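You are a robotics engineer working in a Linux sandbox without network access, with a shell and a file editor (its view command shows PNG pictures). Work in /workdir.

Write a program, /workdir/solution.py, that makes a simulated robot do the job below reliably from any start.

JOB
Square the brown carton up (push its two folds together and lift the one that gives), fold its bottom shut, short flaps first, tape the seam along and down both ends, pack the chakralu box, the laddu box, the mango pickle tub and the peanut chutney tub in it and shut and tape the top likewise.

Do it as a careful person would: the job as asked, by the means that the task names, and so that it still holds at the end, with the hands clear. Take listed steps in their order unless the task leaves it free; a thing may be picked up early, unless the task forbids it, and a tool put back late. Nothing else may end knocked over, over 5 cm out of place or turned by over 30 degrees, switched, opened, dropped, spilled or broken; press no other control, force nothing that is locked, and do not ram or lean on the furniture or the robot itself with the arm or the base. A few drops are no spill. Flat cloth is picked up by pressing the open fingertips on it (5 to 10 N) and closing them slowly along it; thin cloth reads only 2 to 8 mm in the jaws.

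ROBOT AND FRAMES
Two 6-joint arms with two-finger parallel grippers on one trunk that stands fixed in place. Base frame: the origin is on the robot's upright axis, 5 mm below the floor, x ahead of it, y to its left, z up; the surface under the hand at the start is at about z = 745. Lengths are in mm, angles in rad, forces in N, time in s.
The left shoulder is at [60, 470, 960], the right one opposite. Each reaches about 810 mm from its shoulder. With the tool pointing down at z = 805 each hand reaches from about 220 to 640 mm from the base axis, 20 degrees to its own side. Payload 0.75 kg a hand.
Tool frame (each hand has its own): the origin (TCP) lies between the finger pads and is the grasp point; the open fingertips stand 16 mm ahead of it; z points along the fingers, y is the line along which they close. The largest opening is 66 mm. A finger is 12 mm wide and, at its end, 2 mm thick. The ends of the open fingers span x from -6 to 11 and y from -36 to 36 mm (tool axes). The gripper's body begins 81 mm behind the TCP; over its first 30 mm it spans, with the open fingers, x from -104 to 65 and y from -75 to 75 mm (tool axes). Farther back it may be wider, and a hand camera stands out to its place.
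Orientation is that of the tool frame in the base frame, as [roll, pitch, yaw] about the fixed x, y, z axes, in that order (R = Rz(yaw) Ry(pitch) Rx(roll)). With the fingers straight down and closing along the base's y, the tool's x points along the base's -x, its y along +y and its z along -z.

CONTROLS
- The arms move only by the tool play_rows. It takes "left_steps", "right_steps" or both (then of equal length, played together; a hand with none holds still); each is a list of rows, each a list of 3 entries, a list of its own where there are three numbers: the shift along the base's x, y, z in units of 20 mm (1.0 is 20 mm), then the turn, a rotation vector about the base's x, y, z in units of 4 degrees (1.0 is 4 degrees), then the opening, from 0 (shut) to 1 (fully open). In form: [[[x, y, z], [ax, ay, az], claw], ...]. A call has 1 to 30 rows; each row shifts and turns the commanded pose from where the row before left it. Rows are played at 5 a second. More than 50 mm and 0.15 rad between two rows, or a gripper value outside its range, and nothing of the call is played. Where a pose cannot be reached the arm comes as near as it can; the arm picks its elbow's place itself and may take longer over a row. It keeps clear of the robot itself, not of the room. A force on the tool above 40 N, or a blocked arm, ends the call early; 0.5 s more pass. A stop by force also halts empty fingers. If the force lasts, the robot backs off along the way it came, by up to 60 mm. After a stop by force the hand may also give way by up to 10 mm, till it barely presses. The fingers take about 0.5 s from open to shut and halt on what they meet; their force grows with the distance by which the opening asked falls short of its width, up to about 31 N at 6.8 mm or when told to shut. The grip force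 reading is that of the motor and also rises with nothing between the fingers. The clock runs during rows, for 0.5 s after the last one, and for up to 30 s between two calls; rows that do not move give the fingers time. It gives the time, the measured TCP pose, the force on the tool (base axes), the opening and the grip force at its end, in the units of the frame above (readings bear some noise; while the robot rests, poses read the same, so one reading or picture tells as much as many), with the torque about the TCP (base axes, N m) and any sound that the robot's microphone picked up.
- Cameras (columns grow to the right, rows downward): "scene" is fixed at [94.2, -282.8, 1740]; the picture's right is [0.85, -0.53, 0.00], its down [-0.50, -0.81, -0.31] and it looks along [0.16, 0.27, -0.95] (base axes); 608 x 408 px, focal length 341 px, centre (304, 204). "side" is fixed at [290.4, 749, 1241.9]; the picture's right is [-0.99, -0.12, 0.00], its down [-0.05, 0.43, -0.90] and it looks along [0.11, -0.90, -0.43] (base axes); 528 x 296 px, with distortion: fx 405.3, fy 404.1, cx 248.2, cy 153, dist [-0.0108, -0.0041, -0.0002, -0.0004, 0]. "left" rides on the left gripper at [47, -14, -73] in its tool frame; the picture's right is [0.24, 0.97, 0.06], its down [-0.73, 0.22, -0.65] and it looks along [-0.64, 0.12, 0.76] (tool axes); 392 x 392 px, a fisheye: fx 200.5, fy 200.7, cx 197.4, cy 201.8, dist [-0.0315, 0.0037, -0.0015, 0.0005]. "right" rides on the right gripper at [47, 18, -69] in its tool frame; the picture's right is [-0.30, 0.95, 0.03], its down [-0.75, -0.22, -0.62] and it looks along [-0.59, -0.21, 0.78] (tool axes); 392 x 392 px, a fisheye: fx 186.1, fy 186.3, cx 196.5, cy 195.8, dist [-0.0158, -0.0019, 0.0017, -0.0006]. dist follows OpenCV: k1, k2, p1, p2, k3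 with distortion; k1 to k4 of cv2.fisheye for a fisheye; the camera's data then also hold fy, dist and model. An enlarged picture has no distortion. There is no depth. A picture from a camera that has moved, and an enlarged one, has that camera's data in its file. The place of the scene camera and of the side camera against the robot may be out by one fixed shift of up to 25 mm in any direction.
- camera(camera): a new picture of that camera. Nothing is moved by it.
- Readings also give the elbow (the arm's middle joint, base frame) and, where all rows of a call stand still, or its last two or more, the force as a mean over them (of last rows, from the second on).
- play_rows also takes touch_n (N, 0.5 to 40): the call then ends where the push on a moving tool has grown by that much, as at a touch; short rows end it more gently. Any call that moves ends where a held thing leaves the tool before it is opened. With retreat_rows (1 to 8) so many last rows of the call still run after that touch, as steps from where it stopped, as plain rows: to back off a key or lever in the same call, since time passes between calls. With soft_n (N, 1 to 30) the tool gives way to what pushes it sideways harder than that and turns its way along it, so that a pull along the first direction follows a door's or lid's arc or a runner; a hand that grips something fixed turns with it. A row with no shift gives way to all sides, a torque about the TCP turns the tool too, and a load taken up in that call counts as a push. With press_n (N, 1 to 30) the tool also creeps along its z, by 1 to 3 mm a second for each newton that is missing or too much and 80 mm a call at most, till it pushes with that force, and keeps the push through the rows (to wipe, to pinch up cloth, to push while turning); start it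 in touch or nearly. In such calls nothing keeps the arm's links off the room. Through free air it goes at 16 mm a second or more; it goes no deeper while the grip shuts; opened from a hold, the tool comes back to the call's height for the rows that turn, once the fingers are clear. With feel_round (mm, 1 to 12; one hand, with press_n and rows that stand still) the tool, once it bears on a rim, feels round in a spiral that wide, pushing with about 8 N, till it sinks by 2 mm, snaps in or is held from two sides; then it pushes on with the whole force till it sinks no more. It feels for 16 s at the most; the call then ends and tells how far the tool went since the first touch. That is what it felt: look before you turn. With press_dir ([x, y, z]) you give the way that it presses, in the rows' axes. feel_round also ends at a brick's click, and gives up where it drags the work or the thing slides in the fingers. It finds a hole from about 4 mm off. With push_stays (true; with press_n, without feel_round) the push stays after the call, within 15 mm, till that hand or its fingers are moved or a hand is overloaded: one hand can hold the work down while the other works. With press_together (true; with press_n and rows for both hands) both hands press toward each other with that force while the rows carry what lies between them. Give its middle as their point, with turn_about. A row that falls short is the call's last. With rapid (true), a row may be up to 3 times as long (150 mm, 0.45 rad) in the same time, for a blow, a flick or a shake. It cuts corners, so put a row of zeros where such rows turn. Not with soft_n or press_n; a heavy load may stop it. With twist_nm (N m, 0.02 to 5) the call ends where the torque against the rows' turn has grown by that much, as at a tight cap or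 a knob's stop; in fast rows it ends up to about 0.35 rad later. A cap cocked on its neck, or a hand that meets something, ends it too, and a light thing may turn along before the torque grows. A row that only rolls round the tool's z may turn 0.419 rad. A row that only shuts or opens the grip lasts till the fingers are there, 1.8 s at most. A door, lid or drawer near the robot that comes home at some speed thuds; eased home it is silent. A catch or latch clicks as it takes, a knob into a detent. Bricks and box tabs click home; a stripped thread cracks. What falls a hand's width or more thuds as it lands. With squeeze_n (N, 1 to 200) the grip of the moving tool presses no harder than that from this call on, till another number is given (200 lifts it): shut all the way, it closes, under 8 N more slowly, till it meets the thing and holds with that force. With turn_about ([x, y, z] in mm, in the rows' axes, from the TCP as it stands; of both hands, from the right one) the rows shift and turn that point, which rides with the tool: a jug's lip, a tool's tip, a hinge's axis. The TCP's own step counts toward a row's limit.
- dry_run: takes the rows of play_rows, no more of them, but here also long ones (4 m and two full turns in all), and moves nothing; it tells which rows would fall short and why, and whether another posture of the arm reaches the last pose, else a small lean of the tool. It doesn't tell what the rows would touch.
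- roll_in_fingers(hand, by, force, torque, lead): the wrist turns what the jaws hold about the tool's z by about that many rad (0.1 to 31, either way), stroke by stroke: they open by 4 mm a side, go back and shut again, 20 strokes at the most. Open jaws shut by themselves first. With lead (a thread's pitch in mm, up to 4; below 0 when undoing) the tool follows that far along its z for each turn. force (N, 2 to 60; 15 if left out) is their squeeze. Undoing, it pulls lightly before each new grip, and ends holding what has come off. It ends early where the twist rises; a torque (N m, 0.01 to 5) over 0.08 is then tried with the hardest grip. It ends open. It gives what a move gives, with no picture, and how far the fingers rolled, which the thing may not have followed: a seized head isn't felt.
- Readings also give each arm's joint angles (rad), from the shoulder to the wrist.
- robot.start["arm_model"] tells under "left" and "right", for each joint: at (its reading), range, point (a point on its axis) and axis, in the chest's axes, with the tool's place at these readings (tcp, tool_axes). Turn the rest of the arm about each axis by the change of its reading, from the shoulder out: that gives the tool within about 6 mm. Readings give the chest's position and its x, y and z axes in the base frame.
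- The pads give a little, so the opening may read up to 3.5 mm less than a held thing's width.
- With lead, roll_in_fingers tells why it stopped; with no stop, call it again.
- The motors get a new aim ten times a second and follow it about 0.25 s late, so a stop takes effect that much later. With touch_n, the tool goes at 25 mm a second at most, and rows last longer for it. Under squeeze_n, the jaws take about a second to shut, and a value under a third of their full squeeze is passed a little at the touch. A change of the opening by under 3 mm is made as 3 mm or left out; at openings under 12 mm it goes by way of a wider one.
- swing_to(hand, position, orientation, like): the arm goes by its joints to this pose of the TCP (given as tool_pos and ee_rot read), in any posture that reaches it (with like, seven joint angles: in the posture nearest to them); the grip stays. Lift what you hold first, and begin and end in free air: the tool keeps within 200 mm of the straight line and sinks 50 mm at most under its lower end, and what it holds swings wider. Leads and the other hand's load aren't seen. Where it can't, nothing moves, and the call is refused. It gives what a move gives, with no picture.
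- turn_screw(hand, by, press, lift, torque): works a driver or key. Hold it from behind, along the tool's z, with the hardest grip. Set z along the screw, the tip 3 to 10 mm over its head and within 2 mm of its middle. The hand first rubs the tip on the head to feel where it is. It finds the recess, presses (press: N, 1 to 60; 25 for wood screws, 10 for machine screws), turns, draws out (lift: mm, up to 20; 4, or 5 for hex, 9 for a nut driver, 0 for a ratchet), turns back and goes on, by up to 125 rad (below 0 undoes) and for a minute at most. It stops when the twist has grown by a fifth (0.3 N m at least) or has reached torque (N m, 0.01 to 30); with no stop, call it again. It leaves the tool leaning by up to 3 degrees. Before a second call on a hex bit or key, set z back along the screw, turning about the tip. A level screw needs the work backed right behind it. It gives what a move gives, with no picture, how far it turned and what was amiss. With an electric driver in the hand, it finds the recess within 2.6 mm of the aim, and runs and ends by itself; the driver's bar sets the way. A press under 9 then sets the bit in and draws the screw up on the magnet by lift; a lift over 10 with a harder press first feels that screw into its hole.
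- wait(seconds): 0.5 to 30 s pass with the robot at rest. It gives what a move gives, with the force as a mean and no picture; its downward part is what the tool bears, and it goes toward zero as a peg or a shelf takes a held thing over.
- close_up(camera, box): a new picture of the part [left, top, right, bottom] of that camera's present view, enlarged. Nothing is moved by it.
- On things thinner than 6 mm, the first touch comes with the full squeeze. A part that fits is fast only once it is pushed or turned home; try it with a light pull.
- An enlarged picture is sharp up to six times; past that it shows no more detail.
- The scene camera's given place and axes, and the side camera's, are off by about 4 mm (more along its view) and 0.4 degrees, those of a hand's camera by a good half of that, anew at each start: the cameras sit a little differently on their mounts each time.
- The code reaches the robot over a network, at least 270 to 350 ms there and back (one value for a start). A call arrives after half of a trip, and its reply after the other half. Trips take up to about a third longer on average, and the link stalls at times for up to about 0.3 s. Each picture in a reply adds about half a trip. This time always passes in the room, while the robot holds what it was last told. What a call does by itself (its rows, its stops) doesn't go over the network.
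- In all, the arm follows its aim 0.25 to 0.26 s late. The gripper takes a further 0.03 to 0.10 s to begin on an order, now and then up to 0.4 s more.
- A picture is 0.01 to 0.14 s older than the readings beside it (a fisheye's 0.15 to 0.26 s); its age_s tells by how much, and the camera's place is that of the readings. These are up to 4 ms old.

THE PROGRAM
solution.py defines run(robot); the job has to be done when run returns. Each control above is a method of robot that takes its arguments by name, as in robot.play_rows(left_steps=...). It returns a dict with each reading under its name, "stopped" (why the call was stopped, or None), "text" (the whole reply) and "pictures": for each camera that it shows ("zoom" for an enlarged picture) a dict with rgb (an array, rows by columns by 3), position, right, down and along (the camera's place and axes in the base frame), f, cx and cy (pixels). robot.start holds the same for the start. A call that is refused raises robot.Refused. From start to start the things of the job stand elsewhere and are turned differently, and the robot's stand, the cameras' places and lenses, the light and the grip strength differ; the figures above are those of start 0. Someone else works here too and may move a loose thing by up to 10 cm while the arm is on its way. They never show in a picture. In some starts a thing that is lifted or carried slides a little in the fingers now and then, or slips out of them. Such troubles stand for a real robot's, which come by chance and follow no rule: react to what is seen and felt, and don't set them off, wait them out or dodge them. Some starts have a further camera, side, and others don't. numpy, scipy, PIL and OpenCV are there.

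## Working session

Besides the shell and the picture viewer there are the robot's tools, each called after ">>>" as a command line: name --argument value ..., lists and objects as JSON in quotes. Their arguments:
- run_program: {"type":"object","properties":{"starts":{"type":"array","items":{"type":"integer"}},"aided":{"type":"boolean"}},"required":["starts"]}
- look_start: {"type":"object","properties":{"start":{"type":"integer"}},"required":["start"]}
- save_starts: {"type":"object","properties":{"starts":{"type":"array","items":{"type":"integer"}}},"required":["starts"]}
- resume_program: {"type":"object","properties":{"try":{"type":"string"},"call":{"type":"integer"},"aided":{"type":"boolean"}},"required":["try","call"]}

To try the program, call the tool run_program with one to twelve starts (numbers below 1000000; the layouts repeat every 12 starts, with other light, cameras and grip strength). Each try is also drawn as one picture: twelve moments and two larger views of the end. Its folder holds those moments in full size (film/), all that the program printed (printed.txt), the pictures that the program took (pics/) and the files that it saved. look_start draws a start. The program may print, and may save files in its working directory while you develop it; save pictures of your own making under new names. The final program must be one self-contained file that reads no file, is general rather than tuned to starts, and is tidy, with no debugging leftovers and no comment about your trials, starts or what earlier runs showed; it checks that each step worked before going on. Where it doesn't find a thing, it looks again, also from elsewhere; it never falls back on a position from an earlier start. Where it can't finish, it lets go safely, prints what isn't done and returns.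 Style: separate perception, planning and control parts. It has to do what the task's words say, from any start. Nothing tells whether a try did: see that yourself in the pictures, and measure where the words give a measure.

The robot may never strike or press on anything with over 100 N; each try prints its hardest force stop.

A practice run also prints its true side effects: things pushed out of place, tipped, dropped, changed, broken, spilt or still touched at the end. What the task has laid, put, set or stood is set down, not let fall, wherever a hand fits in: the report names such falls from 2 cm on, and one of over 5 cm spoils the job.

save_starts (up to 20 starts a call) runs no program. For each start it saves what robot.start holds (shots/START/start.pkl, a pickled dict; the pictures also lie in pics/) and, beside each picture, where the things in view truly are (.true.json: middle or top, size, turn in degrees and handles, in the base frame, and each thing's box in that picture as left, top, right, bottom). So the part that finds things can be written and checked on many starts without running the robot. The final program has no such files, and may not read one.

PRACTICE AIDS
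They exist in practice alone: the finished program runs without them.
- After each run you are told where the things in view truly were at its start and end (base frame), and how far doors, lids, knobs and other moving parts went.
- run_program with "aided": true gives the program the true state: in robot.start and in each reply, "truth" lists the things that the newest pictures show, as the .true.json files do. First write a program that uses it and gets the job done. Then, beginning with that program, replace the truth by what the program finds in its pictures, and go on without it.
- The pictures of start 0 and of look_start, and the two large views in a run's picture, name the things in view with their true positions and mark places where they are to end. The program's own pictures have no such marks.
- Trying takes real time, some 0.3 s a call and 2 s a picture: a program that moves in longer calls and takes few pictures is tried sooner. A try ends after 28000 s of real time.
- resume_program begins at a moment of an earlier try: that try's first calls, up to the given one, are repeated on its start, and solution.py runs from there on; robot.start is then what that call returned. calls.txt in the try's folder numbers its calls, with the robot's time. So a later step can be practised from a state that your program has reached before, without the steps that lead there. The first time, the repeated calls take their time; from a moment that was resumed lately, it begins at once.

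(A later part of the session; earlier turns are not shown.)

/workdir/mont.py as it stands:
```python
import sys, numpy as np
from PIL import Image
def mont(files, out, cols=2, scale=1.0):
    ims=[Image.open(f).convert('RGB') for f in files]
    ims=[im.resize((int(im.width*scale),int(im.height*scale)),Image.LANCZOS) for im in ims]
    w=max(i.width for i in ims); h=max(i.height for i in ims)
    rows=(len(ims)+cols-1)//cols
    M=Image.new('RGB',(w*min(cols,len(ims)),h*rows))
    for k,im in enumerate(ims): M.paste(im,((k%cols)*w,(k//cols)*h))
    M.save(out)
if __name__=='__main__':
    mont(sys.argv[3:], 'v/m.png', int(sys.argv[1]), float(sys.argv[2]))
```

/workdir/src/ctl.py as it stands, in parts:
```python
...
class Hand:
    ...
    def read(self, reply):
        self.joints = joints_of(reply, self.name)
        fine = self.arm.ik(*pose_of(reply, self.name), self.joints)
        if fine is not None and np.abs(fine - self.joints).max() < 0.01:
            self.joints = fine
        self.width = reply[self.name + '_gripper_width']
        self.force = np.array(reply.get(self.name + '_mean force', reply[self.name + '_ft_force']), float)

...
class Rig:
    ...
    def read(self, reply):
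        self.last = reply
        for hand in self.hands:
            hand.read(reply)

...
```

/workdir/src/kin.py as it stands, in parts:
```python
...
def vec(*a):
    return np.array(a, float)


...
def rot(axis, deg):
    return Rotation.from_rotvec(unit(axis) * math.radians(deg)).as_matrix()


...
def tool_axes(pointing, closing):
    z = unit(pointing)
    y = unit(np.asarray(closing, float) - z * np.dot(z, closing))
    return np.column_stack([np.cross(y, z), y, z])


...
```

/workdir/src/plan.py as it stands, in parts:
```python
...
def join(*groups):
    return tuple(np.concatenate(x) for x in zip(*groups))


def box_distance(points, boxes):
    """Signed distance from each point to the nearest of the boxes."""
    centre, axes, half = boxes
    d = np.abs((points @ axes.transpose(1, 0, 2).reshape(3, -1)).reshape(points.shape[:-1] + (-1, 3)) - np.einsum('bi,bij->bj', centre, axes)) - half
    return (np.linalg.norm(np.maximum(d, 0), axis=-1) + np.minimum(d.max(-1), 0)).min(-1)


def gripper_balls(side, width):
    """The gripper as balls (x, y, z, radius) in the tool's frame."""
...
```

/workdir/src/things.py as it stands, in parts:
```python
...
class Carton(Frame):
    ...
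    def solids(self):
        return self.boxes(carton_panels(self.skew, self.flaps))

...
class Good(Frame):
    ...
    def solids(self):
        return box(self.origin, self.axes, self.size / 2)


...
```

```bash
cd /workdir && cat src/kin.py src/cam.py src/model.py src/truth.py src/dev.py src/e1.py go.sh last.sh mk.sh; cat src/e_sq.py src/e_out.py
```

```text
import collections
import itertools
import math
import numpy as np
import cv2
from scipy.spatial.transform import Rotation

HANDS = ('left', 'right')
UP = np.array([0.0, 0.0, 1.0])


def vec(*a):
    return np.array(a, float)


def unit(v):
    v = np.asarray(v, float)
    return v / np.linalg.norm(v)


def rot(axis, deg):
    return Rotation.from_rotvec(unit(axis) * math.radians(deg)).as_matrix()


def rotvec(R):
    return Rotation.from_matrix(R).as_rotvec()


def from_rotvec(w):
    return Rotation.from_rotvec(w).as_matrix()


def tool_axes(pointing, closing):
    z = unit(pointing)
    y = unit(np.asarray(closing, float) - z * np.dot(z, closing))
    return np.column_stack([np.cross(y, z), y, z])


def _ry(a):
    c, s = math.cos(a), math.sin(a)
    return np.array([[c, 0, s], [0, 1, 0], [-s, 0, c]])


def _rz(a):
    c, s = math.cos(a), math.sin(a)
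    return np.array([[c, -s, 0], [s, c, 0], [0, 0, 1]])


class Arm:
    UPPER, CRANK, FORE, HAND = 305.9, 0.1965, 300.0, 200.0
    LOW = np.array([-3.054, -1.815, 0.035, -3.054, -1.832, -3.054])
    HIGH = np.array([3.054, 1.221, 3.106, 3.054, 2.199, 3.054])

    def __init__(self, hand):
        self.side = 1.0 if hand == 'left' else -1.0
        self.shoulder = vec(60, 470 * self.side, 959.8)
        s = -self.side
        self.signs = vec(s, 1, 1, s, 1, s)

    def chain(self, q):
        a = np.asarray(q) * self.signs
        R1 = _rz(a[0])
        elbow = self.shoulder + R1 @ _ry(a[1] + self.CRANK)[:, 2] * self.UPPER
        R3 = R1 @ _ry(a[1] + a[2])
        wrist = elbow + R3[:, 2] * self.FORE
        R4 = R3 @ _rz(a[3])
        R = R4 @ _ry(a[4]) @ _rz(a[5])
        points = [self.shoulder, self.shoulder, elbow, wrist, wrist, wrist]
        axes = np.array([UP, R1[:, 1], R1[:, 1], R3[:, 2], R4[:, 1], R[:, 2]]) * self.signs[:, None]
        return wrist + R[:, 2] * self.HAND, R, np.array(points), axes

    def frames(self, q):
        """Tool places, tool axes and elbow places for many postures at once."""
        a = q * self.signs
        upper = Rotation.from_euler('ZY', np.column_stack([a[:, 0], a[:, 1] + self.CRANK]))
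        fore = Rotation.from_euler('ZY', np.column_stack([a[:, 0], a[:, 1] + a[:, 2]]))
        R = (fore * Rotation.from_euler('ZYZ', a[:, 3:])).as_matrix()
        elbow = self.shoulder + upper.apply(UP * self.UPPER)
        return elbow + fore.apply(UP * self.FORE) + R[:, :, 2] * self.HAND, R, elbow

    def fk(self, q):
        return self.chain(q)[:2]

    def jacobian(self, q):
        p, _, points, axes = self.chain(q)
        return np.vstack([np.cross(axes, p - points).T, axes.T])

    def gravity(self, q):
        """Torque (N m) of the arm's own weight about each joint."""
        _, R, points, axes = self.chain(q)
        torque = np.zeros(6)
        for weight, centre, n in ((7.85, (points[1] + 2 * points[2]) / 3, 2), (6.87, (points[2] + points[3]) / 2, 3), (8.83, points[3] + R @ vec(-12, 0, 90), 6)):
            torque[:n] += (np.cross(centre - points, -UP * weight / 1000) * axes).sum(1)[:n]
        return torque

    def carrying(self, q, centre, weight):
        """Torque (N m) about each joint of a weight (N) at this place in the tool's frame."""
        p, R, points, axes = self.chain(q)
        return (np.cross(p + R @ centre - points, -UP * weight / 1000) * axes).sum(1)

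    def solutions(self, p, R):
        w = p - R[:, 2] * self.HAND - self.shoulder
        d = np.linalg.norm(w)
        c = (d * d - self.UPPER ** 2 - self.FORE ** 2) / (2 * self.UPPER * self.FORE)
        if abs(c) > 1:
            return []
        bend = math.acos(c)
        a0 = math.atan2(w[1], w[0])
        lean = math.atan2(math.hypot(w[0], w[1]), w[2]) - math.atan2(self.FORE * math.sin(bend), self.UPPER + self.FORE * c)
        a1, a2 = lean - self.CRANK, bend + self.CRANK
        M = (_rz(a0) @ _ry(a1 + a2)).T @ R
        out = []
        for s in (1, -1):
            a4 = s * math.acos(np.clip(M[2, 2], -1, 1))
            out.append(vec(a0, a1, a2, math.atan2(s * M[1, 2], s * M[0, 2]), a4, math.atan2(s * M[2, 1], -s * M[2, 0])) * self.signs)
        return out

    def margin(self, q):
        return float(min((q - self.LOW).min(), (self.HIGH - q).min()))

    def ik(self, p, R, near):
        sols = self.solutions(p, R)
        if not sols:
            return None
        sols = [near + (q - near + np.pi) % (2 * np.pi) - np.pi for q in sols]
        return min(sols, key=lambda q: np.abs(q - near).sum())


def joints_of(reply, hand):
    return np.delete(np.array(reply[hand + '_joint angles'], float), 2)


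def pose_of(reply, hand):
    return np.array(reply[hand + '_tool_pos'], float), Rotation.from_euler('xyz', reply[hand + '_ee_rot']).as_matrix()
class View:
    def __init__(self, pic):
        self.rgb = pic.get('rgb')
        self.origin = np.array(pic['position'], float)
        u, _, vt = np.linalg.svd(np.column_stack([pic['right'], pic['down'], pic['along']]))
        self.axes = u @ vt
        self.f = vec(pic['f'], pic.get('fy', pic['f']))
        self.c = vec(pic['cx'], pic['cy'])
        self.model = pic.get('model')
        self.dist = np.array(pic.get('dist', []), float)

    def project(self, points):
        d = (np.asarray(points, float) - self.origin) @ self.axes
        k = self.dist
        if self.model == 'fisheye':
            r = np.maximum(np.hypot(d[..., 0], d[..., 1]), 1e-9)
            t = np.arctan2(r, d[..., 2])
            t2 = t * t
            xy = d[..., :2] * (t * (1 + t2 * (k[0] + t2 * (k[1] + t2 * (k[2] + t2 * k[3])))) / r)[..., None]
        else:
            xy = d[..., :2] / np.maximum(d[..., 2:], 1e-3)
            if len(k):
                r2 = np.minimum((xy ** 2).sum(-1, keepdims=True), 2.0)
                xy = xy * (1 + r2 * (k[0] + r2 * k[1]))
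        return xy * self.f + self.c

    def rays(self, pixels):
        xy = (np.asarray(pixels, float) - self.c) / self.f
        k = self.dist
        if self.model == 'fisheye':
            r = np.maximum(np.linalg.norm(xy, axis=-1, keepdims=True), 1e-9)
            t = r.copy()
            for _ in range(6):
                t2 = t * t
                t = r / (1 + t2 * (k[0] + t2 * (k[1] + t2 * (k[2] + t2 * k[3]))))
            d = np.concatenate([xy / r * np.sin(t), np.cos(t)], -1)
        else:
            if len(k):
                r2 = (xy ** 2).sum(-1, keepdims=True)
                xy = xy / (1 + r2 * (k[0] + r2 * k[1]))
            d = np.concatenate([xy, np.ones_like(xy[..., :1])], -1)
            d /= np.linalg.norm(d, axis=-1, keepdims=True)
        return d @ self.axes.T

    def on_level(self, pixels, z):
        d = self.rays(pixels)
        return self.origin + d * ((z - self.origin[2]) / d[..., 2:])
LENGTH, WIDTH, CARD, FLAP, SLOT = 220.0, 150.0, 3.6, 76.0, 3.0
LONG_HINGE, SHORT_HINGE = 50.5, 46.5


def carton_panels(skew, flaps):
    """Panels (centre, axes, half sizes) in the carton's frame: x along the long walls, z towards the bottom.
    Walls go round as long, short, long, short; flaps[0] are those at the +z end, flaps[1] those at the -z end."""
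    c, s = math.cos(math.radians(skew)), math.sin(math.radians(skew))
    a, b = vec(LENGTH, 0, 0), vec(WIDTH * c, WIDTH * s, 0)
    corners = [(-a - b) / 2, (a - b) / 2, (a + b) / 2, (b - a) / 2]
    walls, ends = [], [[], []]
    for k in range(4):
        p, q = corners[k], corners[(k + 1) % 4]
        size = WIDTH if k % 2 else LENGTH
        along = (q - p) / size
        out = vec(along[1], -along[0], 0)
        middle = (p + q) / 2 + out * CARD / 2
        hinge = SHORT_HINGE if k % 2 else LONG_HINGE
        walls.append((middle, np.column_stack([along, UP, out]), vec(size / 2, hinge, CARD / 2)))
        for e, sign in enumerate((1, -1)):
            t = math.radians(flaps[e][k])
            span = sign * UP * math.cos(t) - out * math.sin(t)
            face = sign * UP * math.sin(t) + out * math.cos(t)
            ends[e].append((middle + sign * hinge * UP + span * FLAP / 2, np.column_stack([along, span, face]), vec(size / 2 - SLOT, FLAP / 2, CARD / 2)))
    return tuple(np.array(x) for x in zip(*(walls + ends[0] + ends[1])))


def first_hit(origin, dirs, boxes):
    """Distance along each ray to the nearest box, and that box's number."""
    centre, axes, half = boxes
    o = np.einsum('bi,bij->bj', origin - centre, axes)
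    d = np.einsum('ni,bij->nbj', dirs, axes)
    d = np.where(np.abs(d) < 1e-9, 1e-9, d)
    t0, t1 = (-half - o) / d, (half - o) / d
    near, far = np.minimum(t0, t1).max(-1), np.maximum(t0, t1).min(-1)
    t = np.where((near <= far) & (far > 0), near, np.inf)
    return t.min(1), t.argmin(1)


def edge_samples(half, step):
    """Points along the long edges of every panel: panel number, place and direction in the panel's frame."""
    index, place, direction = [], [], []
    for k, h in enumerate(half):
        for a in (0, 1):
            n = max(2, int(2 * h[a] / step))
            for t in (np.arange(n) + 0.5) / n * 2 - 1:
                for side in (-1, 1):
                    for face in (-1, 1):
                        p = vec(0, 0, face)
                        p[a], p[1 - a] = t, side
                        index.append(k)
                        place.append(p * h)
                        direction.append(np.eye(3)[a])
    return np.array(index), np.array(place), np.array(direction)


def sample(image, uv):
    uv = np.asarray(uv, np.float32) - 0.5
    return cv2.remap(image, uv[..., 0], uv[..., 1], cv2.INTER_LINEAR, borderMode=cv2.BORDER_CONSTANT)
class Eyes:
    """aided stand-in"""
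    def __init__(self, rig):
        self.rig = rig; self.robot = rig.robot
    def carton(self, expect, cam='scene'):
        zoom(self.robot, cam, expect.origin + 30 * UP, 200)
        T = self.robot.T; P = []; Q = []
        S = ('front', 'right', 'back', 'left')
        fl = np.array([[T.get(f'{s} {e} flap', {}).get('now', 0) for s in S] for e in ('bottom', 'top')], float)
        skew = T['left wall']['now'] if 'left wall' in self.robot.fresh else T['right wall']['now']
        a = carton_panels(skew, fl)[0]
        for k, n in enumerate(['brown carton', 'right wall', 'back wall', 'left wall'] + [f'{s} {e} flap' for e in ('bottom', 'top') for s in S]):
            if n in self.robot.fresh: P.append(a[k]); Q.append(T[n]['centre'])
        P = np.array(P); Q = np.array(Q, float)
        F = Rotation.align_vectors(Q - Q.mean(0), P - P.mean(0))[0].as_matrix(); c = Q.mean(0) - F @ P.mean(0)
        if F[:, 2] @ expect.axes[:, 2] < 0:
            F = F @ rot((1, 0, 0), 180); skew = 180 - skew; fl = fl[::-1][:, [2, 1, 0, 3]]
        out = Carton(c, F, skew, fl)
        log('#%d carton' % self.robot.n, c, 'az %.1f' % out.yaw, 'up', np.round(F[2], 2).tolist(), 'skew %.0f' % skew, np.round(fl).astype(int).tolist(), 'n', len(P))
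        return out
    def gun(self):
        zoom(self.robot, 'scene', np.array(self.robot.T['red tape gun']['centre']), 200)
        t = self.robot.T['red tape gun']; log('   gun', t['centre'], t['yaw'], t.get('tilt'))
        return Gun(t['centre'], rot(UP, t['yaw']))
    def good(self, name):
        zoom(self.robot, 'scene', np.array(self.robot.T[name]['centre']), 100)
        t = self.robot.T[name]; log('  ', name, t['centre'], t['yaw'], t['size'], t.get('tilt'), '' if name in self.robot.fresh else 'old')
        return Good(t['centre'], t['yaw'], t['size'], 'tub' in name)
def true_gun(robot, guess):
    from scipy.optimize import least_squares
    g = robot.T['red tape gun']; gc = np.array(g['centre']); h = np.array(g['handles'][0])
    def res(x):
        A = from_rotvec(x) @ guess
        cands = [math.degrees(math.atan2(A[1, k], A[0, k])) for k in (0, 1)]
        yaw = min(((c - g['yaw'] + 90) % 180 - 90 for c in cands), key=abs) if abs(A[2, 0]) > 0.7 else (cands[0] - g['yaw'] + 90) % 180 - 90
        return np.r_[gc + A @ vec(-93.7, -17.7, 0) - h, 0.02 * yaw, np.degrees(np.arccos(A[2, 2])) - g.get('tilt', 0), 3 * x]
    return Gun(gc, from_rotvec(least_squares(res, np.zeros(3)).x) @ guess)
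def gshow(job, tag=''):
    rig = job.rig; R = job.right; top = job.carton.upright(); p, A = R.pose
    g = true_gun(rig.robot, A @ Gun.HELD.T); t = rig.robot.T['brown carton']
    log(rig.robot.n, tag, 'roller', top.local(g.point(Gun.ROLLER)), 'inhand', (g.point(Gun.GRIP) - p) @ A, np.degrees(rotvec(A.T @ g.axes @ Gun.HELD)), 'M %.2f' % (rig.last['right_moment'] @ A[:, 2]), R.width, 'c', top.local(np.array(t['centre']))[:2], '%.1f' % (t['yaw'] - top.yaw), rig.last.get('heard') or '')
def _held_gun(self, expect):
    zoom(self.robot, 'scene', expect.point(Gun.ROLL), 200)
    return true_gun(self.robot, expect.axes)
Eyes.held_gun = _held_gun
import pickle as _pickle, sys as _sys, time as _time, traceback as _tb
np.set_printoptions(precision=1, suppress=True, linewidth=200)
_LOG = open('log.txt', 'w')
def log(*a):
    print(*a, file=_LOG); _LOG.flush()
class Spy:
    """development wrapper: records every call and reply"""
    def __init__(self, robot, n=0):
        self._r = robot; self.start = robot.start; self.Refused = robot.Refused; self.n = n
        self.f = open('calls.pkl', 'wb'); self.T = {}; self.seen(robot.start); self.dump('start', {}, robot.start)
    def seen(self, r):
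        self.fresh = set()
        for t in r.get('truth', []) or []:
            k = t['name'].replace('brown carton ', ''); self.T[k] = t; self.fresh.add(k)
    def dump(self, name, kw, r):
        d = {k: v for k, v in r.items() if k != 'pictures'}
        d['pictures'] = {c: {a: b for a, b in p.items() if a != 'rgb'} for c, p in r.get('pictures', {}).items()}
        _pickle.dump((self.n, name, kw, d), self.f); self.f.flush()
    def __getattr__(self, name):
        fn = getattr(self._r, name)
        def call(**kw):
            self.n += 1
            try:
                r = fn(**kw)
            except self.Refused as e:
                log('#%d REFUSED' % self.n, name, e); raise
            self.seen(r); self.dump(name, kw, r)
            extra = [l for l in r['text'].split('\n') if not l.startswith(('left_', 'right_', 'chest', 't:', 'taken', 'heard: rip', 'stops so far')) and 'joints allow' not in l and 'of its own' not in l]
            if extra: log('#%d' % self.n, name, ' | '.join(extra))
            return r
        return call
def zoom(robot, cam, p, half):
    c = robot.cams.get(cam) if cam in ('scene', 'side') else None
    if c is None:
        c = robot.camera(camera=cam)['pictures'][cam]
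        c = {k: v for k, v in c.items() if k != 'rgb'} | {'shape': c['rgb'].shape}
        if cam in ('scene', 'side'): robot.cams[cam] = c
    v = View(c); u = v.project(p); r = half * v.f[0] / np.linalg.norm(p - v.origin); H, W = c['shape'][:2]
    box = [int(max(0, u[0] - r)), int(max(0, u[1] - r)), int(min(W, u[0] + r)), int(min(H, u[1] + r))]
    try:
        return View(robot.close_up(camera=cam, box=box)['pictures']['zoom'])
    except robot.Refused:
        return None
def tshow(robot, *names):
    for n in names:
        t = robot.T.get(n)
        if t: log('   ', n, '' if n in robot.fresh else '(old)', *[f'{k} {v}' for k, v in t.items() if k in ('centre', 'yaw', 'tilt', 'handles', 'now')])
def cshow(robot):
    T = robot.T; t = T.get('brown carton', {})
    g = lambda n: ('%d' % T[n]['now'] + ('' if n in robot.fresh else '?')) if n in T else '-'
    log('    carton', '' if 'brown carton' in robot.fresh else '(old)', t.get('centre'), t.get('yaw'), t.get('tilt'), 'walls', g('left wall'), g('back wall'),
        *[e + ' ' + ' '.join(g(f'{s} {e} flap') for s in ('front', 'right', 'back', 'left')) for e in ('bottom', 'top')])
def show(rig, tag='', *hands):
    for h in hands or rig.hands:
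        p, R = h.pose; pc, Rc = h.goal
        log('#%d' % rig.robot.n, tag, h.name[0], p, 'err', p - pc, np.degrees(rotvec(R @ Rc.T)), 'F', h.force, 'w', h.width)
CAL = {11: dict(table=741.8, left=([0, -.1, .3, .1, -1.2, -3.6], [-4, -1.1, .2]), right=([.1, -.6, 0, .7, -.9, 1.4], [-1.6, -2.5, -2.7]))}
STATE = None
def boot(robot, start=11):
    robot = Spy(robot); robot.cams = {}; rig = Rig(robot); job = Job(rig, Eyes(rig))
    if STATE:
        import base64
        s = _pickle.loads(base64.b64decode(STATE))
        for h in rig.hands: h.__dict__.update(s[h.name])
        robot.n = s['n']; robot.cams = s['cams']; robot.T = s['T'] | robot.T
        for k, (cls, d) in s.get('job', {}).items():
            if cls: o = object.__new__(globals()[cls]); o.__dict__.update(d); d = o
            setattr(job, k, d)
    else:
        for h in rig.hands:
            h.offset = np.radians(CAL[start][h.name][0]); h.base = np.array(CAL[start][h.name][1]); h.aim = h.joints + h.offset
        for c, p in robot.start['pictures'].items():
            if c in ('scene', 'side'): robot.cams[c] = {k: v for k, v in p.items() if k != 'rgb'} | {'shape': p['rgb'].shape}
    job.table = CAL[start]['table']; furnish(rig, job.table)
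    if STATE and 'things' in s: rig.room.things = s['things']
    return robot, rig, job
def furnish(rig, table):
    T = rig.robot.T; W = rig.room.things
    W['table'] = box((600, 0, table - 50), np.eye(3), (500, 900, 50))
    for n in ('chakralu box', 'laddu box', 'mango pickle tub', 'peanut chutney tub'):
        if n in T: W[n] = box(T[n]['centre'], rot(UP, T[n]['yaw']), np.array(T[n]['size']) / 2)
    t = T['red tape gun']; W['gun'] = Gun(t['centre'], rot(UP, t['yaw'])).solids()
    t = T.get('carton leaflet', dict(centre=[776, 136, 874], yaw=-88))
    W['leaflet'] = box(t['centre'], rot(UP, t['yaw']) @ rot((1, 0, 0), 54), (210, 165, 5))
def mark(job, name):
    rig = job.rig
    s = {h.name: {k: v for k, v in h.__dict__.items() if k != 'arm'} for h in rig.hands}
    s.update(n=rig.robot.n, cams=rig.robot.cams, T=rig.robot.T, things=rig.room.things)
    s['job'] = {k: (type(v).__name__, v.__dict__) if isinstance(v, Frame) else (None, v) for k, v in job.__dict__.items() if k not in ('rig', 'eyes', 'room', 'left', 'right')}
    _pickle.dump(s, open('state_%s.pkl' % name, 'wb')); log('== mark', name, 'call', rig.robot.n)
def nearest(room, hand, path, skip):
    c, r = room.body(hand, path); out = []
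    for n, b in room.things.items():
        d = box_distance(c, b) - r
        if n in skip: d = d[:1]
        if d.min() < 8: out.append((n, round(d.min()), *map(int, np.unravel_index(d.argmin(), d.shape))))
    return out, len(path)
def run(robot):
    robot, rig, job = boot(robot)
    places = [(vec(415, y), yaw) for yaw in (-70, -80) for y in (-30, 0, -60, 30)]
    job.carry([(p, a, r) for p, a in places for r in (90, -90)]); mark(job, "lying")
    job.carry([(p, a, -90 if job.carton.axes[2, 1] < 0 else 90) for p, a in places]); mark(job, "over")
    job.carry([(vec(405, -32), -60, 0)]); mark(job, "open")
#!/bin/bash
# go.sh RUN STATE CALL : builds the experiment on a saved state and checks it on the stand-in
cd /workdir; ST=runs/$1/state_$2.pkl ./mk.sh ${PARTS:-kin cam model plan things ctl job dev truth e1} && python3 fake.py $1 $3 2>&1 | tail -4; grep choose /tmp/fk/log.txt
#!/bin/bash
# last.sh [cols scale count] : log and picture montage of the newest run
cd /workdir; R=$(ls -dt runs/* | head -1); echo $R; grep -v ^choose $R/log.txt | cut -c1-260; tail -5 $R/printed.txt
python3 mont.py ${1:-3} ${2:-1} $(ls $R/pics/*.png | grep -v /000_ | tail -${3:-24})
#!/bin/bash
# [ST=runs/x/state_y.pkl] mk.sh part... : concatenates src parts into solution.py (ST embeds a saved state for resume_program)
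cd /workdir; : > solution.py; for f in "$@"; do cat src/$f.py >> solution.py; printf '\n\n' >> solution.py; done
if [ -n "$ST" ]; then echo "STATE = '$(base64 -w0 $ST)'" >> solution.py; fi
python3 -m py_compile solution.py
def run(robot):
    robot, rig = boot(robot); L, Rt = rig.hands
    F = rot(UP, -79.4); o = vec(446, 51, 741.8); u, v = F[:, 0], F[:, 1]
    dz = {-1: 0.35, 1: 2.96}
    def tip(pu, pz, side, lean=30):
        d = -side * u * math.sin(math.radians(lean)) - UP * math.cos(math.radians(lean))
        R = tool_axes(d, -u)
        return o + u * pu - 15 * v + UP * (pz + dz[side]) - d * 16, R, 0.0
    def where(tag):
        log(tag, *[x for h, s in ((L, -1), (Rt, 1)) for x in (F.T @ (h.pose[0] + 16 * h.pose[1][:, 2] - o) - UP * dz[s], h.force)])
    def look(tag):
        where(tag); zoom(robot, 'side', o + u * 50 + 70 * UP, 170); cshow(robot)
    rig.move({L: tip(-128, 80, -1), Rt: tip(274, 80, 1)})
    zl, zr = 2, 7.5
    rig.move({L: tip(-128, zl, -1), Rt: tip(274, zr, 1)}, speed=60)
    rig.arrive({L: tip(-116, zl, -1), Rt: tip(265, zr, 1)}, speed=20, within=0.5); where('level')
    rig.move({L: tip(-108, zl, -1), Rt: tip(255, zr, 1)}, speed=20); where('touch')
    rig.move({L: tip(-95, zl, -1), Rt: tip(232, zr + 12, 1)}, speed=20); where('squeezed')
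    def arc(t, down=0):
        s = np.interp(t, [5, 20, 50, 80], [28, 16, 6, 0]); a = math.radians(t)
        return tip(shift(t) + 110 + 150 * math.cos(a) + 1.5 - s, 150 * math.sin(a) + 3 - down, 1)
    shift = lambda t: np.interp(t, [30, 80], [0, 60])
    def stop(t):
        return tip(shift(t) - 111 + np.interp(t, [5, 20, 50, 80], [16, 8, 2, 0]), zl, -1, np.interp(t, [30, 80], [30, 37]))
    ts = np.arange(10, 86, 5)
    rig.trace({Rt: [arc(a) for a in ts], L: [stop(a) for a in ts]}, speed=40); look('arc 85')
    rig.move({Rt: arc(85, 18)}, speed=40); where('pressed')
    rig.trace({L: [tip(-90, 30, -1), tip(-220, 120, -1)]}); look('left off')
    mark(rig, 'sq')
    rig.trace({Rt: [arc(a, np.interp(a, [95, 115], [18, 6])) for a in range(90, 126, 5)]}, speed=40); look('125')
    rig.trace({Rt: [arc(a, -6) for a in (125, 120, 115, 110, 105, 100)] + [arc(100, -30)]}, speed=30); look('off')
    rig.wait(10); look('later')
    mark(rig, 'open')
def run(robot):
    robot, rig = boot(robot); L, Rt = rig.hands
    def look(cam='side'):
        zoom(robot, cam, vec(425, -70, 920), 190); return true_carton(rig)
    c, F = look('scene'); F = rot(UP, math.degrees(math.atan2(F[1, 0], F[0, 0]))); at, gun = helpers(c, F)
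    S = {L: -1, Rt: 1}
    def short(side, a, gap=0, r=58):
        t = math.radians(a); g = -(1.8 + 2 + gap + np.interp(a, [-50, 0], [0, 20]))
        lean = math.radians(np.interp(a, [-90, 0], [10, 30]))
        return at((side * (111.8 - r * math.sin(t) + g * math.cos(t)), 0, 46.5 + r * math.cos(t) + g * math.sin(t)), (-side * math.sin(lean), 0, -math.cos(lean)), (0, 1, 0), 0.5)
    rig.jaws({L: 0.5, Rt: 0.5})
    for h in S:
        rig.begin(h, [short(S[h], 0, 12, 90), short(S[h], 0, 12)] + [short(S[h], a) for a in range(0, -106, -15)])
    rig.trace({h: [short(S[h], 0, 12)] + [short(S[h], a) for a in range(0, -46, -15)] for h in S}, speed=40); show(rig); look('scene')
    rig.trace({h: [short(S[h], a) for a in range(-60, -106, -15)] for h in S}, speed=40); show(rig); look('scene')
    rig.wait(10); show(rig)
    rig.trace({h: [short(S[h], a) for a in range(-90, 1, 15)] + [short(S[h], 0, 12), short(S[h], 0, 12, 90)] for h in S}, speed=40); look('scene')
    rig.wait(10); look('scene')
    mark(rig, 'out')
```

>>> resume_program --try "063_start11" --call 171 --aided true

```text
start 11: the program ran to its end; ended at 557 s after 24 calls; force stops 0; side effects: none; picture: runs/066_start11/film.png
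truly, at the start (base frame, mm): brown carton middle [446.0, 51.0, 744.0], turned -79.0 degrees; chakralu box middle [569.0, 262.0, 762.0], turned -157.0 degrees; brown carton inside top [402.0, 43.0, 820.0], turned -79.0 degrees; laddu box middle [435.0, 315.0, 760.0], turned -155.0 degrees; mango pickle tub middle [531.0, -264.0, 761.0], turned -56.0 degrees; peanut chutney tub middle [350.0, -313.0, 761.0], turned -83.0 degrees; brown carton back bottom flap middle [386.0, -113.0, 753.0], turned to 0.0 degrees (shut 90.0, open 0.0); brown carton back wall middle [474.0, -96.0, 753.0], turned to 178.0 degrees (shut 90.0, open 0.0); brown carton left bottom flap middle [356.0, 70.0, 750.0], turned to 0.0 degrees (shut 90.0, open 0.0); brown carton front bottom flap middle [359.0, 35.0, 744.0], turned to 0.0 degrees (shut 90.0, open 0.0); brown carton left wall middle [440.0, 85.0, 750.0], turned to 2.0 degrees (shut 90.0, open 0.0); brown carton back top flap middle [561.0, -80.0, 753.0], turned to 0.0 degrees (shut 90.0, open 0.0); brown carton left top flap middle [523.0, 101.0, 750.0], turned to 0.0 degrees (shut 90.0, open 0.0); brown carton front top flap middle [533.0, 67.0, 744.0], turned to 0.0 degrees (shut 90.0, open 0.0); red tape gun middle [482.0, -432.0, 771.0], turned -3.0 degrees
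truly, at the end (base frame, mm): brown carton middle [472.0, 0.0, 794.0], turned -60.0 degrees; chakralu box middle [569.0, 262.0, 762.0], turned -157.0 degrees; brown carton inside top [405.0, -38.0, 750.0], turned -60.0 degrees; laddu box middle [435.0, 315.0, 760.0], turned -155.0 degrees; mango pickle tub middle [534.0, -264.0, 761.0], turned -56.0 degrees; peanut chutney tub middle [350.0, -313.0, 761.0], turned -83.0 degrees; brown carton right wall middle [460.0, -135.0, 794.0], turned to 90.0 degrees (shut 90.0, open 0.0); brown carton left wall middle [350.0, 60.0, 794.0], turned to 90.0 degrees (shut 90.0, open 0.0); brown carton right top flap middle [460.0, -135.0, 879.0], turned to -0.0 degrees (shut 90.0, open 0.0); brown carton left top flap middle [350.0, 60.0, 879.0], turned to 0.0 degrees (shut 90.0, open 0.0); brown carton right bottom flap middle [442.0, -102.0, 747.0], turned to 89.9 degrees (shut 90.0, open 0.0); brown carton left bottom flap middle [369.0, 26.0, 747.0], turned to 89.9 degrees (shut 90.0, open 0.0); brown carton back wall middle [338.0, -75.0, 794.0], turned to 90.0 degrees (shut 90.0, open 0.0); brown carton front bottom flap middle [439.0, -19.0, 744.0], turned to 90.2 degrees (shut 90.0, open 0.0); brown carton front top flap middle [472.0, 0.0, 883.0], turned to 0.9 degrees (shut 90.0, open 0.0); brown carton back bottom flap middle [371.0, -57.0, 744.0], turned to 90.2 degrees (shut 90.0, open 0.0)
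truly, parts that move: brown carton back bottom flap turns from 90 (shut) to 0 (open) degrees: 0 at the start, 0 to 90.3 on the way, 90.2 at the end; brown carton back wall turns from 90 (shut) to 0 (open) degrees: 178 at the start, 90 to 178 on the way, 90 at the end; brown carton left bottom flap turns from 90 (shut) to 0 (open) degrees: 0 at the start, 0 to 90 on the way, 89.9 at the end; brown carton front bottom flap turns from 90 (shut) to 0 (open) degrees: 0 at the start, 0 to 90.2 on the way, 90.2 at the end; brown carton left wall turns from 90 (shut) to 0 (open) degrees: 2 at the start, 2 to 90 on the way, 90 at the end; brown carton back top flap turns from 90 (shut) to 0 (open) degrees: 0 at the start, 0 to 0.4 on the way, 0.4 at the end; brown carton left top flap turns from 90 (shut) to 0 (open) degrees: 0 at the start, 0 to 0 on the way, 0 at the end; brown carton front top flap turns from 90 (shut) to 0 (open) degrees: 0 at the start, 0 to 1.2 on the way, 0.9 at the end
```

```bash
cd /workdir && ./last.sh 3 1 6; grep choose runs/066_start11/log.txt | tail -8
```

```text
runs/066_start11
best_of (array([415., -30.]), -70, 90) 10
#180 carton [418.2 -31.1 820.3] az -70.2 up [0.0, 1.0, 0.0] skew 90 [[90, 90, 90, 90], [1, 0, 0, 0]] n 11
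== mark lying call 180
best_of (array([415.,  30.]), -80, 90) 2
#188 carton [416.5  -3.5 794.1] az -70.5 up [0.0, -0.0, 1.0] skew 90 [[0, 0, 1, 0], [90, 90, 90, 90]] n 11
== mark over call 188
best_of (array([405., -32.]), -60, 0) -2
#195 carton [405.1 -37.7 794.1] az -60.6 up [0.0, -0.0, 1.0] skew 90 [[0, 0, 1, 0], [90, 90, 90, 90]] n 11
== mark open call 195
choose right (-20, 0.24, 0.2) gap 2 ease 0.32 [ 13.  52.  87.  92.  82. -29.] [  18.   50.  101.   90.   80. -131.] ([('mango pickle tub', 2, 0, 24)], 29)
choose left (180, 0.24, 0.2) gap 23 ease 0.35 [ 37.  41. 129. -22. -81.  94.] [ 27.  38. 129. -56. -69.  11.] 
choose right (-20, 0.24, 0.2) gap 1 ease 0.32 [ 13.  52.  87.  92.  82. -29.] [  10.   49.  105.   83.   84. -133.] ([('mango pickle tub', 2, 0, 24), ('peanut chutney tub', 1, 27, 40)], 29)
choose left (180, 0.24, 0.2) gap 23 ease 0.35 [ 37.  41. 129. -22. -81.  94.] [ 36.  40. 122. -48. -64.  14.] 
choose right (-20, 0.24, 0.2) gap 2 ease 0.32 [ 13.  52.  87.  92.  82. -29.] [  22.   51.   99.   93.   78. -129.] ([('mango pickle tub', 2, 0, 24)], 29)
choose left (180, 0.24, 0.2) gap 23 ease 0.35 [ 37.  41. 129. -22. -81.  94.] [ 22.  38. 132. -61. -71.  10.] 
choose right (180, 0.8, 0.2) gap 25 ease 0.34 [  21.   44.   82.   58.   67. -119.] [  19.   51.   69.   51.   79. -120.] 
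choose left (0, 0.24, 0.2) gap -2 ease 0.35 [ 31.  38. 132. -42. -69.   7.] [ 49.  37. 135. -12. -69.   2.] ([('base', -2, 10, 45)], 11)
```

View /workdir/runs/066_start11/film.png

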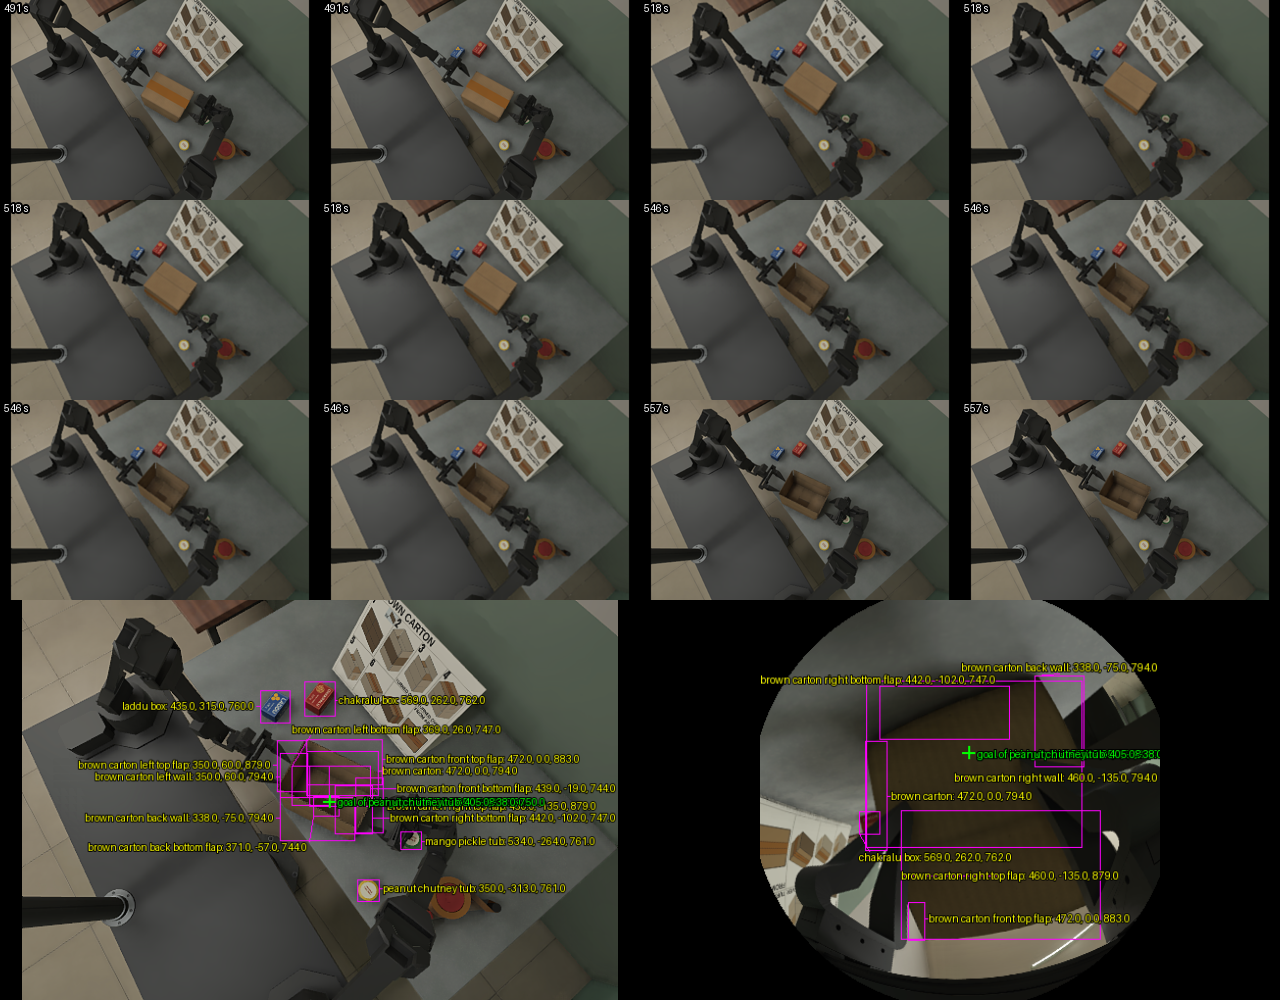

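```bash
cd /workdir
cat fake.py | head -80; cat tl.py; cat > /tmp/pk.py <<'E'
import sys; sys.path.insert(0,'/workdir')
src=''.join(open(f'/workdir/src/{n}.py').read()+'\n' for n in 'kin cam model plan things'.split()); exec(src)
c=Carton((0,0,52.3),np.eye(3),90,((0,)*4,(90,)*4)); B=c.solids()
for side in (1,-1):
  for h in (48,54,60):
    print('side',side,'TCP h',h)
    for tilt in (15,20,25,30,35):
        row=[]
        for v in (10,15,20,25,30,35,40,45):
            R=rot((1,0,0),tilt)@tool_axes((0,0,-1),(-1,0,0))
            b=gripper_balls(side,62); P=vec(0,v,h)+b[:,:3]@R.T
            d=box_distance(P,B)-b[:,3]
            row.append('%4.0f(%2d)'%(d.min(),d.argmin()))
        print(tilt,*row)
print(R, gripper_balls(1,62)[34:])
E
python3 /tmp/pk.py
```

```text
# kinematics-only stand-in for the robot: python3 fake.py RUN CALL  (catches reach errors and typos before a real try)
import sys, os, pickle, numpy as np
from tl import calls
run, call = sys.argv[1], int(sys.argv[2])
C = [c for c in calls('runs/' + run) if c[0] <= call]
last = [c[3] for c in C if 'left_tool_pos' in c[3]][-1]
truth = {}
for c in C:
    for t in c[3].get('truth') or []: truth[t['name']] = t
os.makedirs('/tmp/fk', exist_ok=True); os.chdir('/tmp/fk')
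G = {}; exec(compile(open('/workdir/solution.py').read(), 'solution.py', 'exec'), G)
Rot = G['Rotation']
class Fake:
    class Refused(Exception): pass
    def __init__(s):
        s.r = dict(last, stopped=None, text='', truth=list(truth.values())); s.start = dict(s.r)
        s.start['pictures'] = {k: dict(p, rgb=np.zeros((400, 600, 3), np.uint8)) for k, p in last.get('pictures', {}).items()}
        s.h = {h: G['Hand'](h, s.r) for h in G['HANDS']}
        s.told = {h: s.h[h].told for h in s.h}
        if G.get('STATE'):
            import base64; st = pickle.loads(base64.b64decode(G['STATE'])); s.told = {h: st[h]['told'] for h in s.h}
    def put(s, h, near=None):
        H = s.h[h]; q = H.arm.ik(*s.told[h], G['joints_of'](s.r, h) if near is None else near)
        if q is None or H.arm.margin(q) < 0: print('OUT OF REACH', h, s.told[h][0]); return
        q = q + H.SAG_PER_NM * H.arm.gravity(q); p, R = H.arm.fk(q)
        s.r.update({h + '_tool_pos': p, h + '_ee_rot': Rot.from_matrix(R).as_euler('xyz'), h + '_joint angles': np.insert(q, 2, 0)})
    def play_rows(s, **kw):
        for h in s.h:
            for d, w, g in kw.get(h + '_steps', []):
                p, R = s.told[h]; s.told[h] = p + np.array(d) * 20, Rot.from_rotvec(np.radians(w) * 4).as_matrix() @ R
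                s.put(h); s.r[h + '_gripper_width'] = 66 * g
        return dict(s.r)
    def swing_to(s, hand, position, orientation, like):
        s.told[hand] = np.array(position), Rot.from_euler('xyz', orientation).as_matrix(); s.put(hand, np.delete(like, 2)); return dict(s.r)
    def wait(s, **kw): return dict(s.r)
    def camera(s, camera, **kw):
        p = dict(rgb=np.zeros((400, 400, 3), np.uint8), position=[0, 0, 2000], right=[1, 0, 0], down=[0, -1, 0], along=[0, 0, -1], f=300, cx=200, cy=200)
        return dict(text='', pictures={camera: p, 'zoom': p}, truth=s.r['truth'])
    close_up = camera
G['Eyes'].carton = lambda self, e, *a: e
import time; t0=time.time()
G['run'](Fake()); print('%.1f s' % (time.time()-t0)); print('fake ok')
import sys, json, pickle, glob, os
for _f in ('kin','cam'): exec(open(f'/workdir/src/{_f}.py').read())
from PIL import Image
np.set_printoptions(precision=1,suppress=True,linewidth=200)
def loadpic(f):
    d=json.load(open(f[:-4]+'.json')); d['rgb']=np.array(Image.open(f).convert('RGB')); return View(d)
def calls(run):
    out=[]
    with open(run+'/calls.pkl','rb') as f:
        while True:
            try: out.append(pickle.load(f))
            except EOFError: break
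    return out
def ortho(v,o,ex,ey,xr,yr,s=4,grid=10):
    xs=np.arange(xr[0],xr[1],1/s); ys=np.arange(yr[1],yr[0],-1/s)
    P=o+xs[None,:,None]*ex+ys[:,None,None]*ey
    uv=v.project(P).astype(np.float32)-0.5
    im=cv2.remap(v.rgb,uv[...,0],uv[...,1],cv2.INTER_CUBIC)
    im=np.clip(im*1.6,0,255).astype(np.uint8)
    if grid:
        for x in range(int(np.ceil(xr[0]/grid))*grid,xr[1],grid):
            for y in range(int(np.ceil(yr[0]/grid))*grid,yr[1],grid):
                cv2.circle(im,(int((x-xr[0])*s),int((yr[1]-y)*s)),2 if x%50==0 and y%50==0 else 0,(0,255,255),-1)
            if x%50==0: cv2.putText(im,str(x),(int((x-xr[0])*s),12),0,0.4,(255,255,0))
        for y in range(int(np.ceil(yr[0]/50))*50,yr[1],50): cv2.putText(im,str(y),(0,int((yr[1]-y)*s)),0,0.4,(255,255,0))
    return im
def save(im,f='v/m.png'): Image.fromarray(im).save('/workdir/'+f)
def lastrun(k=1): return sorted(glob.glob('/workdir/runs/*'),key=lambda p:int(os.path.basename(p).split('_')[0]))[-k]
def truths(i):
    T={}
    for f in glob.glob(f'/workdir/shots/{i}/pics/*.true.json'):
        for t in json.load(open(f))['things']: T[t['name'].replace('brown carton ','')]=t
    return T
side 1 TCP h 48
15  -14(36)  -14(36)  -10(36)   -7(38)  -11(38)  -11(38)  -10(38)   -7(38)
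20   -4(40)   -7(36)   -9(36)   -9(36)   -8(36)   -5(36)   -7(38)   -8(38)
25  -13(43)   -9(43)   -4(43)   -2(36)   -4(36)   -5(36)   -5(36)   -3(36)
30  -27(43)  -22(43)  -17(43)  -12(43)   -7(43)   -2(43)   -1(36)   -2(36)
35  -35(43)  -34(43)  -29(43)  -24(43)  -19(43)  -14(43)   -9(43)   -5(44)
side 1 TCP h 54
15   -9(36)   -8(36)   -7(36)   -3(36)   -5(38)   -5(38)   -5(38)   -3(38)
20   -4(40)   -2(36)   -3(36)   -3(36)   -3(36)   -1(36)   -1(38)   -2(38)
25  -10(43)   -6(43)   -2(43)    3(43)    1(36)    1(36)    1(36)    2(36)
30  -23(43)  -19(43)  -15(43)  -11(43)   -6(43)   -1(43)    4(43)    4(36)
35  -33(43)  -33(43)  -29(43)  -24(43)  -19(43)  -14(43)   -9(43)   -4(43)
side 1 TCP h 60
15   -3(36)   -2(36)   -1(36)    1(36)    1(38)    1(38)    1(38)    3(38)
20   -4(40)    1(40)    3(36)    3(36)    3(36)    5(36)    4(38)    4(38)
25   -9(40)   -4(40)    1(40)    6(43)    7(36)    7(36)    7(36)    8(36)
30  -18(43)  -15(43)  -12(43)   -8(43)   -3(43)    1(43)    6(43)   10(36)
35  -27(43)  -27(43)  -25(43)  -21(43)  -17(43)  -12(43)   -8(43)   -3(43)
side -1 TCP h 48
15  -14(36)  -14(36)  -10(36)   -7(38)  -11(38)  -11(38)  -10(38)   -7(38)
20   -4(40)   -7(36)   -9(36)   -9(36)   -8(36)   -5(36)   -7(38)   -8(38)
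25  -13(43)   -9(43)   -4(43)   -2(36)   -4(36)   -5(36)   -5(36)   -3(36)
30  -27(43)  -22(43)  -17(43)  -12(43)   -7(43)   -2(43)   -1(36)   -2(36)
35  -35(43)  -34(43)  -29(43)  -24(43)  -19(43)  -14(43)   -9(43)   -5(44)
side -1 TCP h 54
15   -9(36)   -8(36)   -7(36)   -3(36)   -5(38)   -5(38)   -5(38)   -3(38)
20   -4(40)   -2(36)   -3(36)   -3(36)   -3(36)   -1(36)   -1(38)   -2(38)
25  -10(43)   -6(43)   -2(43)    3(43)    1(36)    1(36)    1(36)    2(36)
30  -23(43)  -19(43)  -15(43)  -11(43)   -6(43)   -1(43)    4(43)    4(36)
35  -33(43)  -33(43)  -29(43)  -24(43)  -19(43)  -14(43)   -9(43)   -4(43)
side -1 TCP h 60
15   -3(36)   -2(36)   -1(36)    1(36)    1(38)    1(38)    1(38)    3(38)
20   -4(40)    1(40)    3(36)    3(36)    3(36)    5(36)    4(38)    4(38)
25   -9(40)   -4(40)    1(40)    6(43)    7(36)    7(36)    7(36)    8(36)
30  -18(43)  -15(43)  -12(43)   -8(43)   -3(43)    1(43)    6(43)   10(36)
35  -27(43)  -27(43)  -25(43)  -21(43)  -17(43)  -12(43)   -8(43)   -3(43)
[[ 0.         -1.          0.        ]
 [-0.81915204  0.          0.57357644]
 [-0.57357644  0.         -0.81915204]] [[  14.   37.  -87.   16.]
 [  14.   61.  -87.   16.]
 [ -97.   -8. -112.   17.]
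 [ -97.    8. -112.   17.]
 [ -76.   -8. -121.   17.]
 [ -76.    8. -121.   17.]
 [  50.  -16.  -77.   16.]
 [ -48.    0. -125.   18.]
 [   0.    0. -120.   33.]
 [   0.    0. -155.   35.]
 [   0.    0. -195.   35.]]
```

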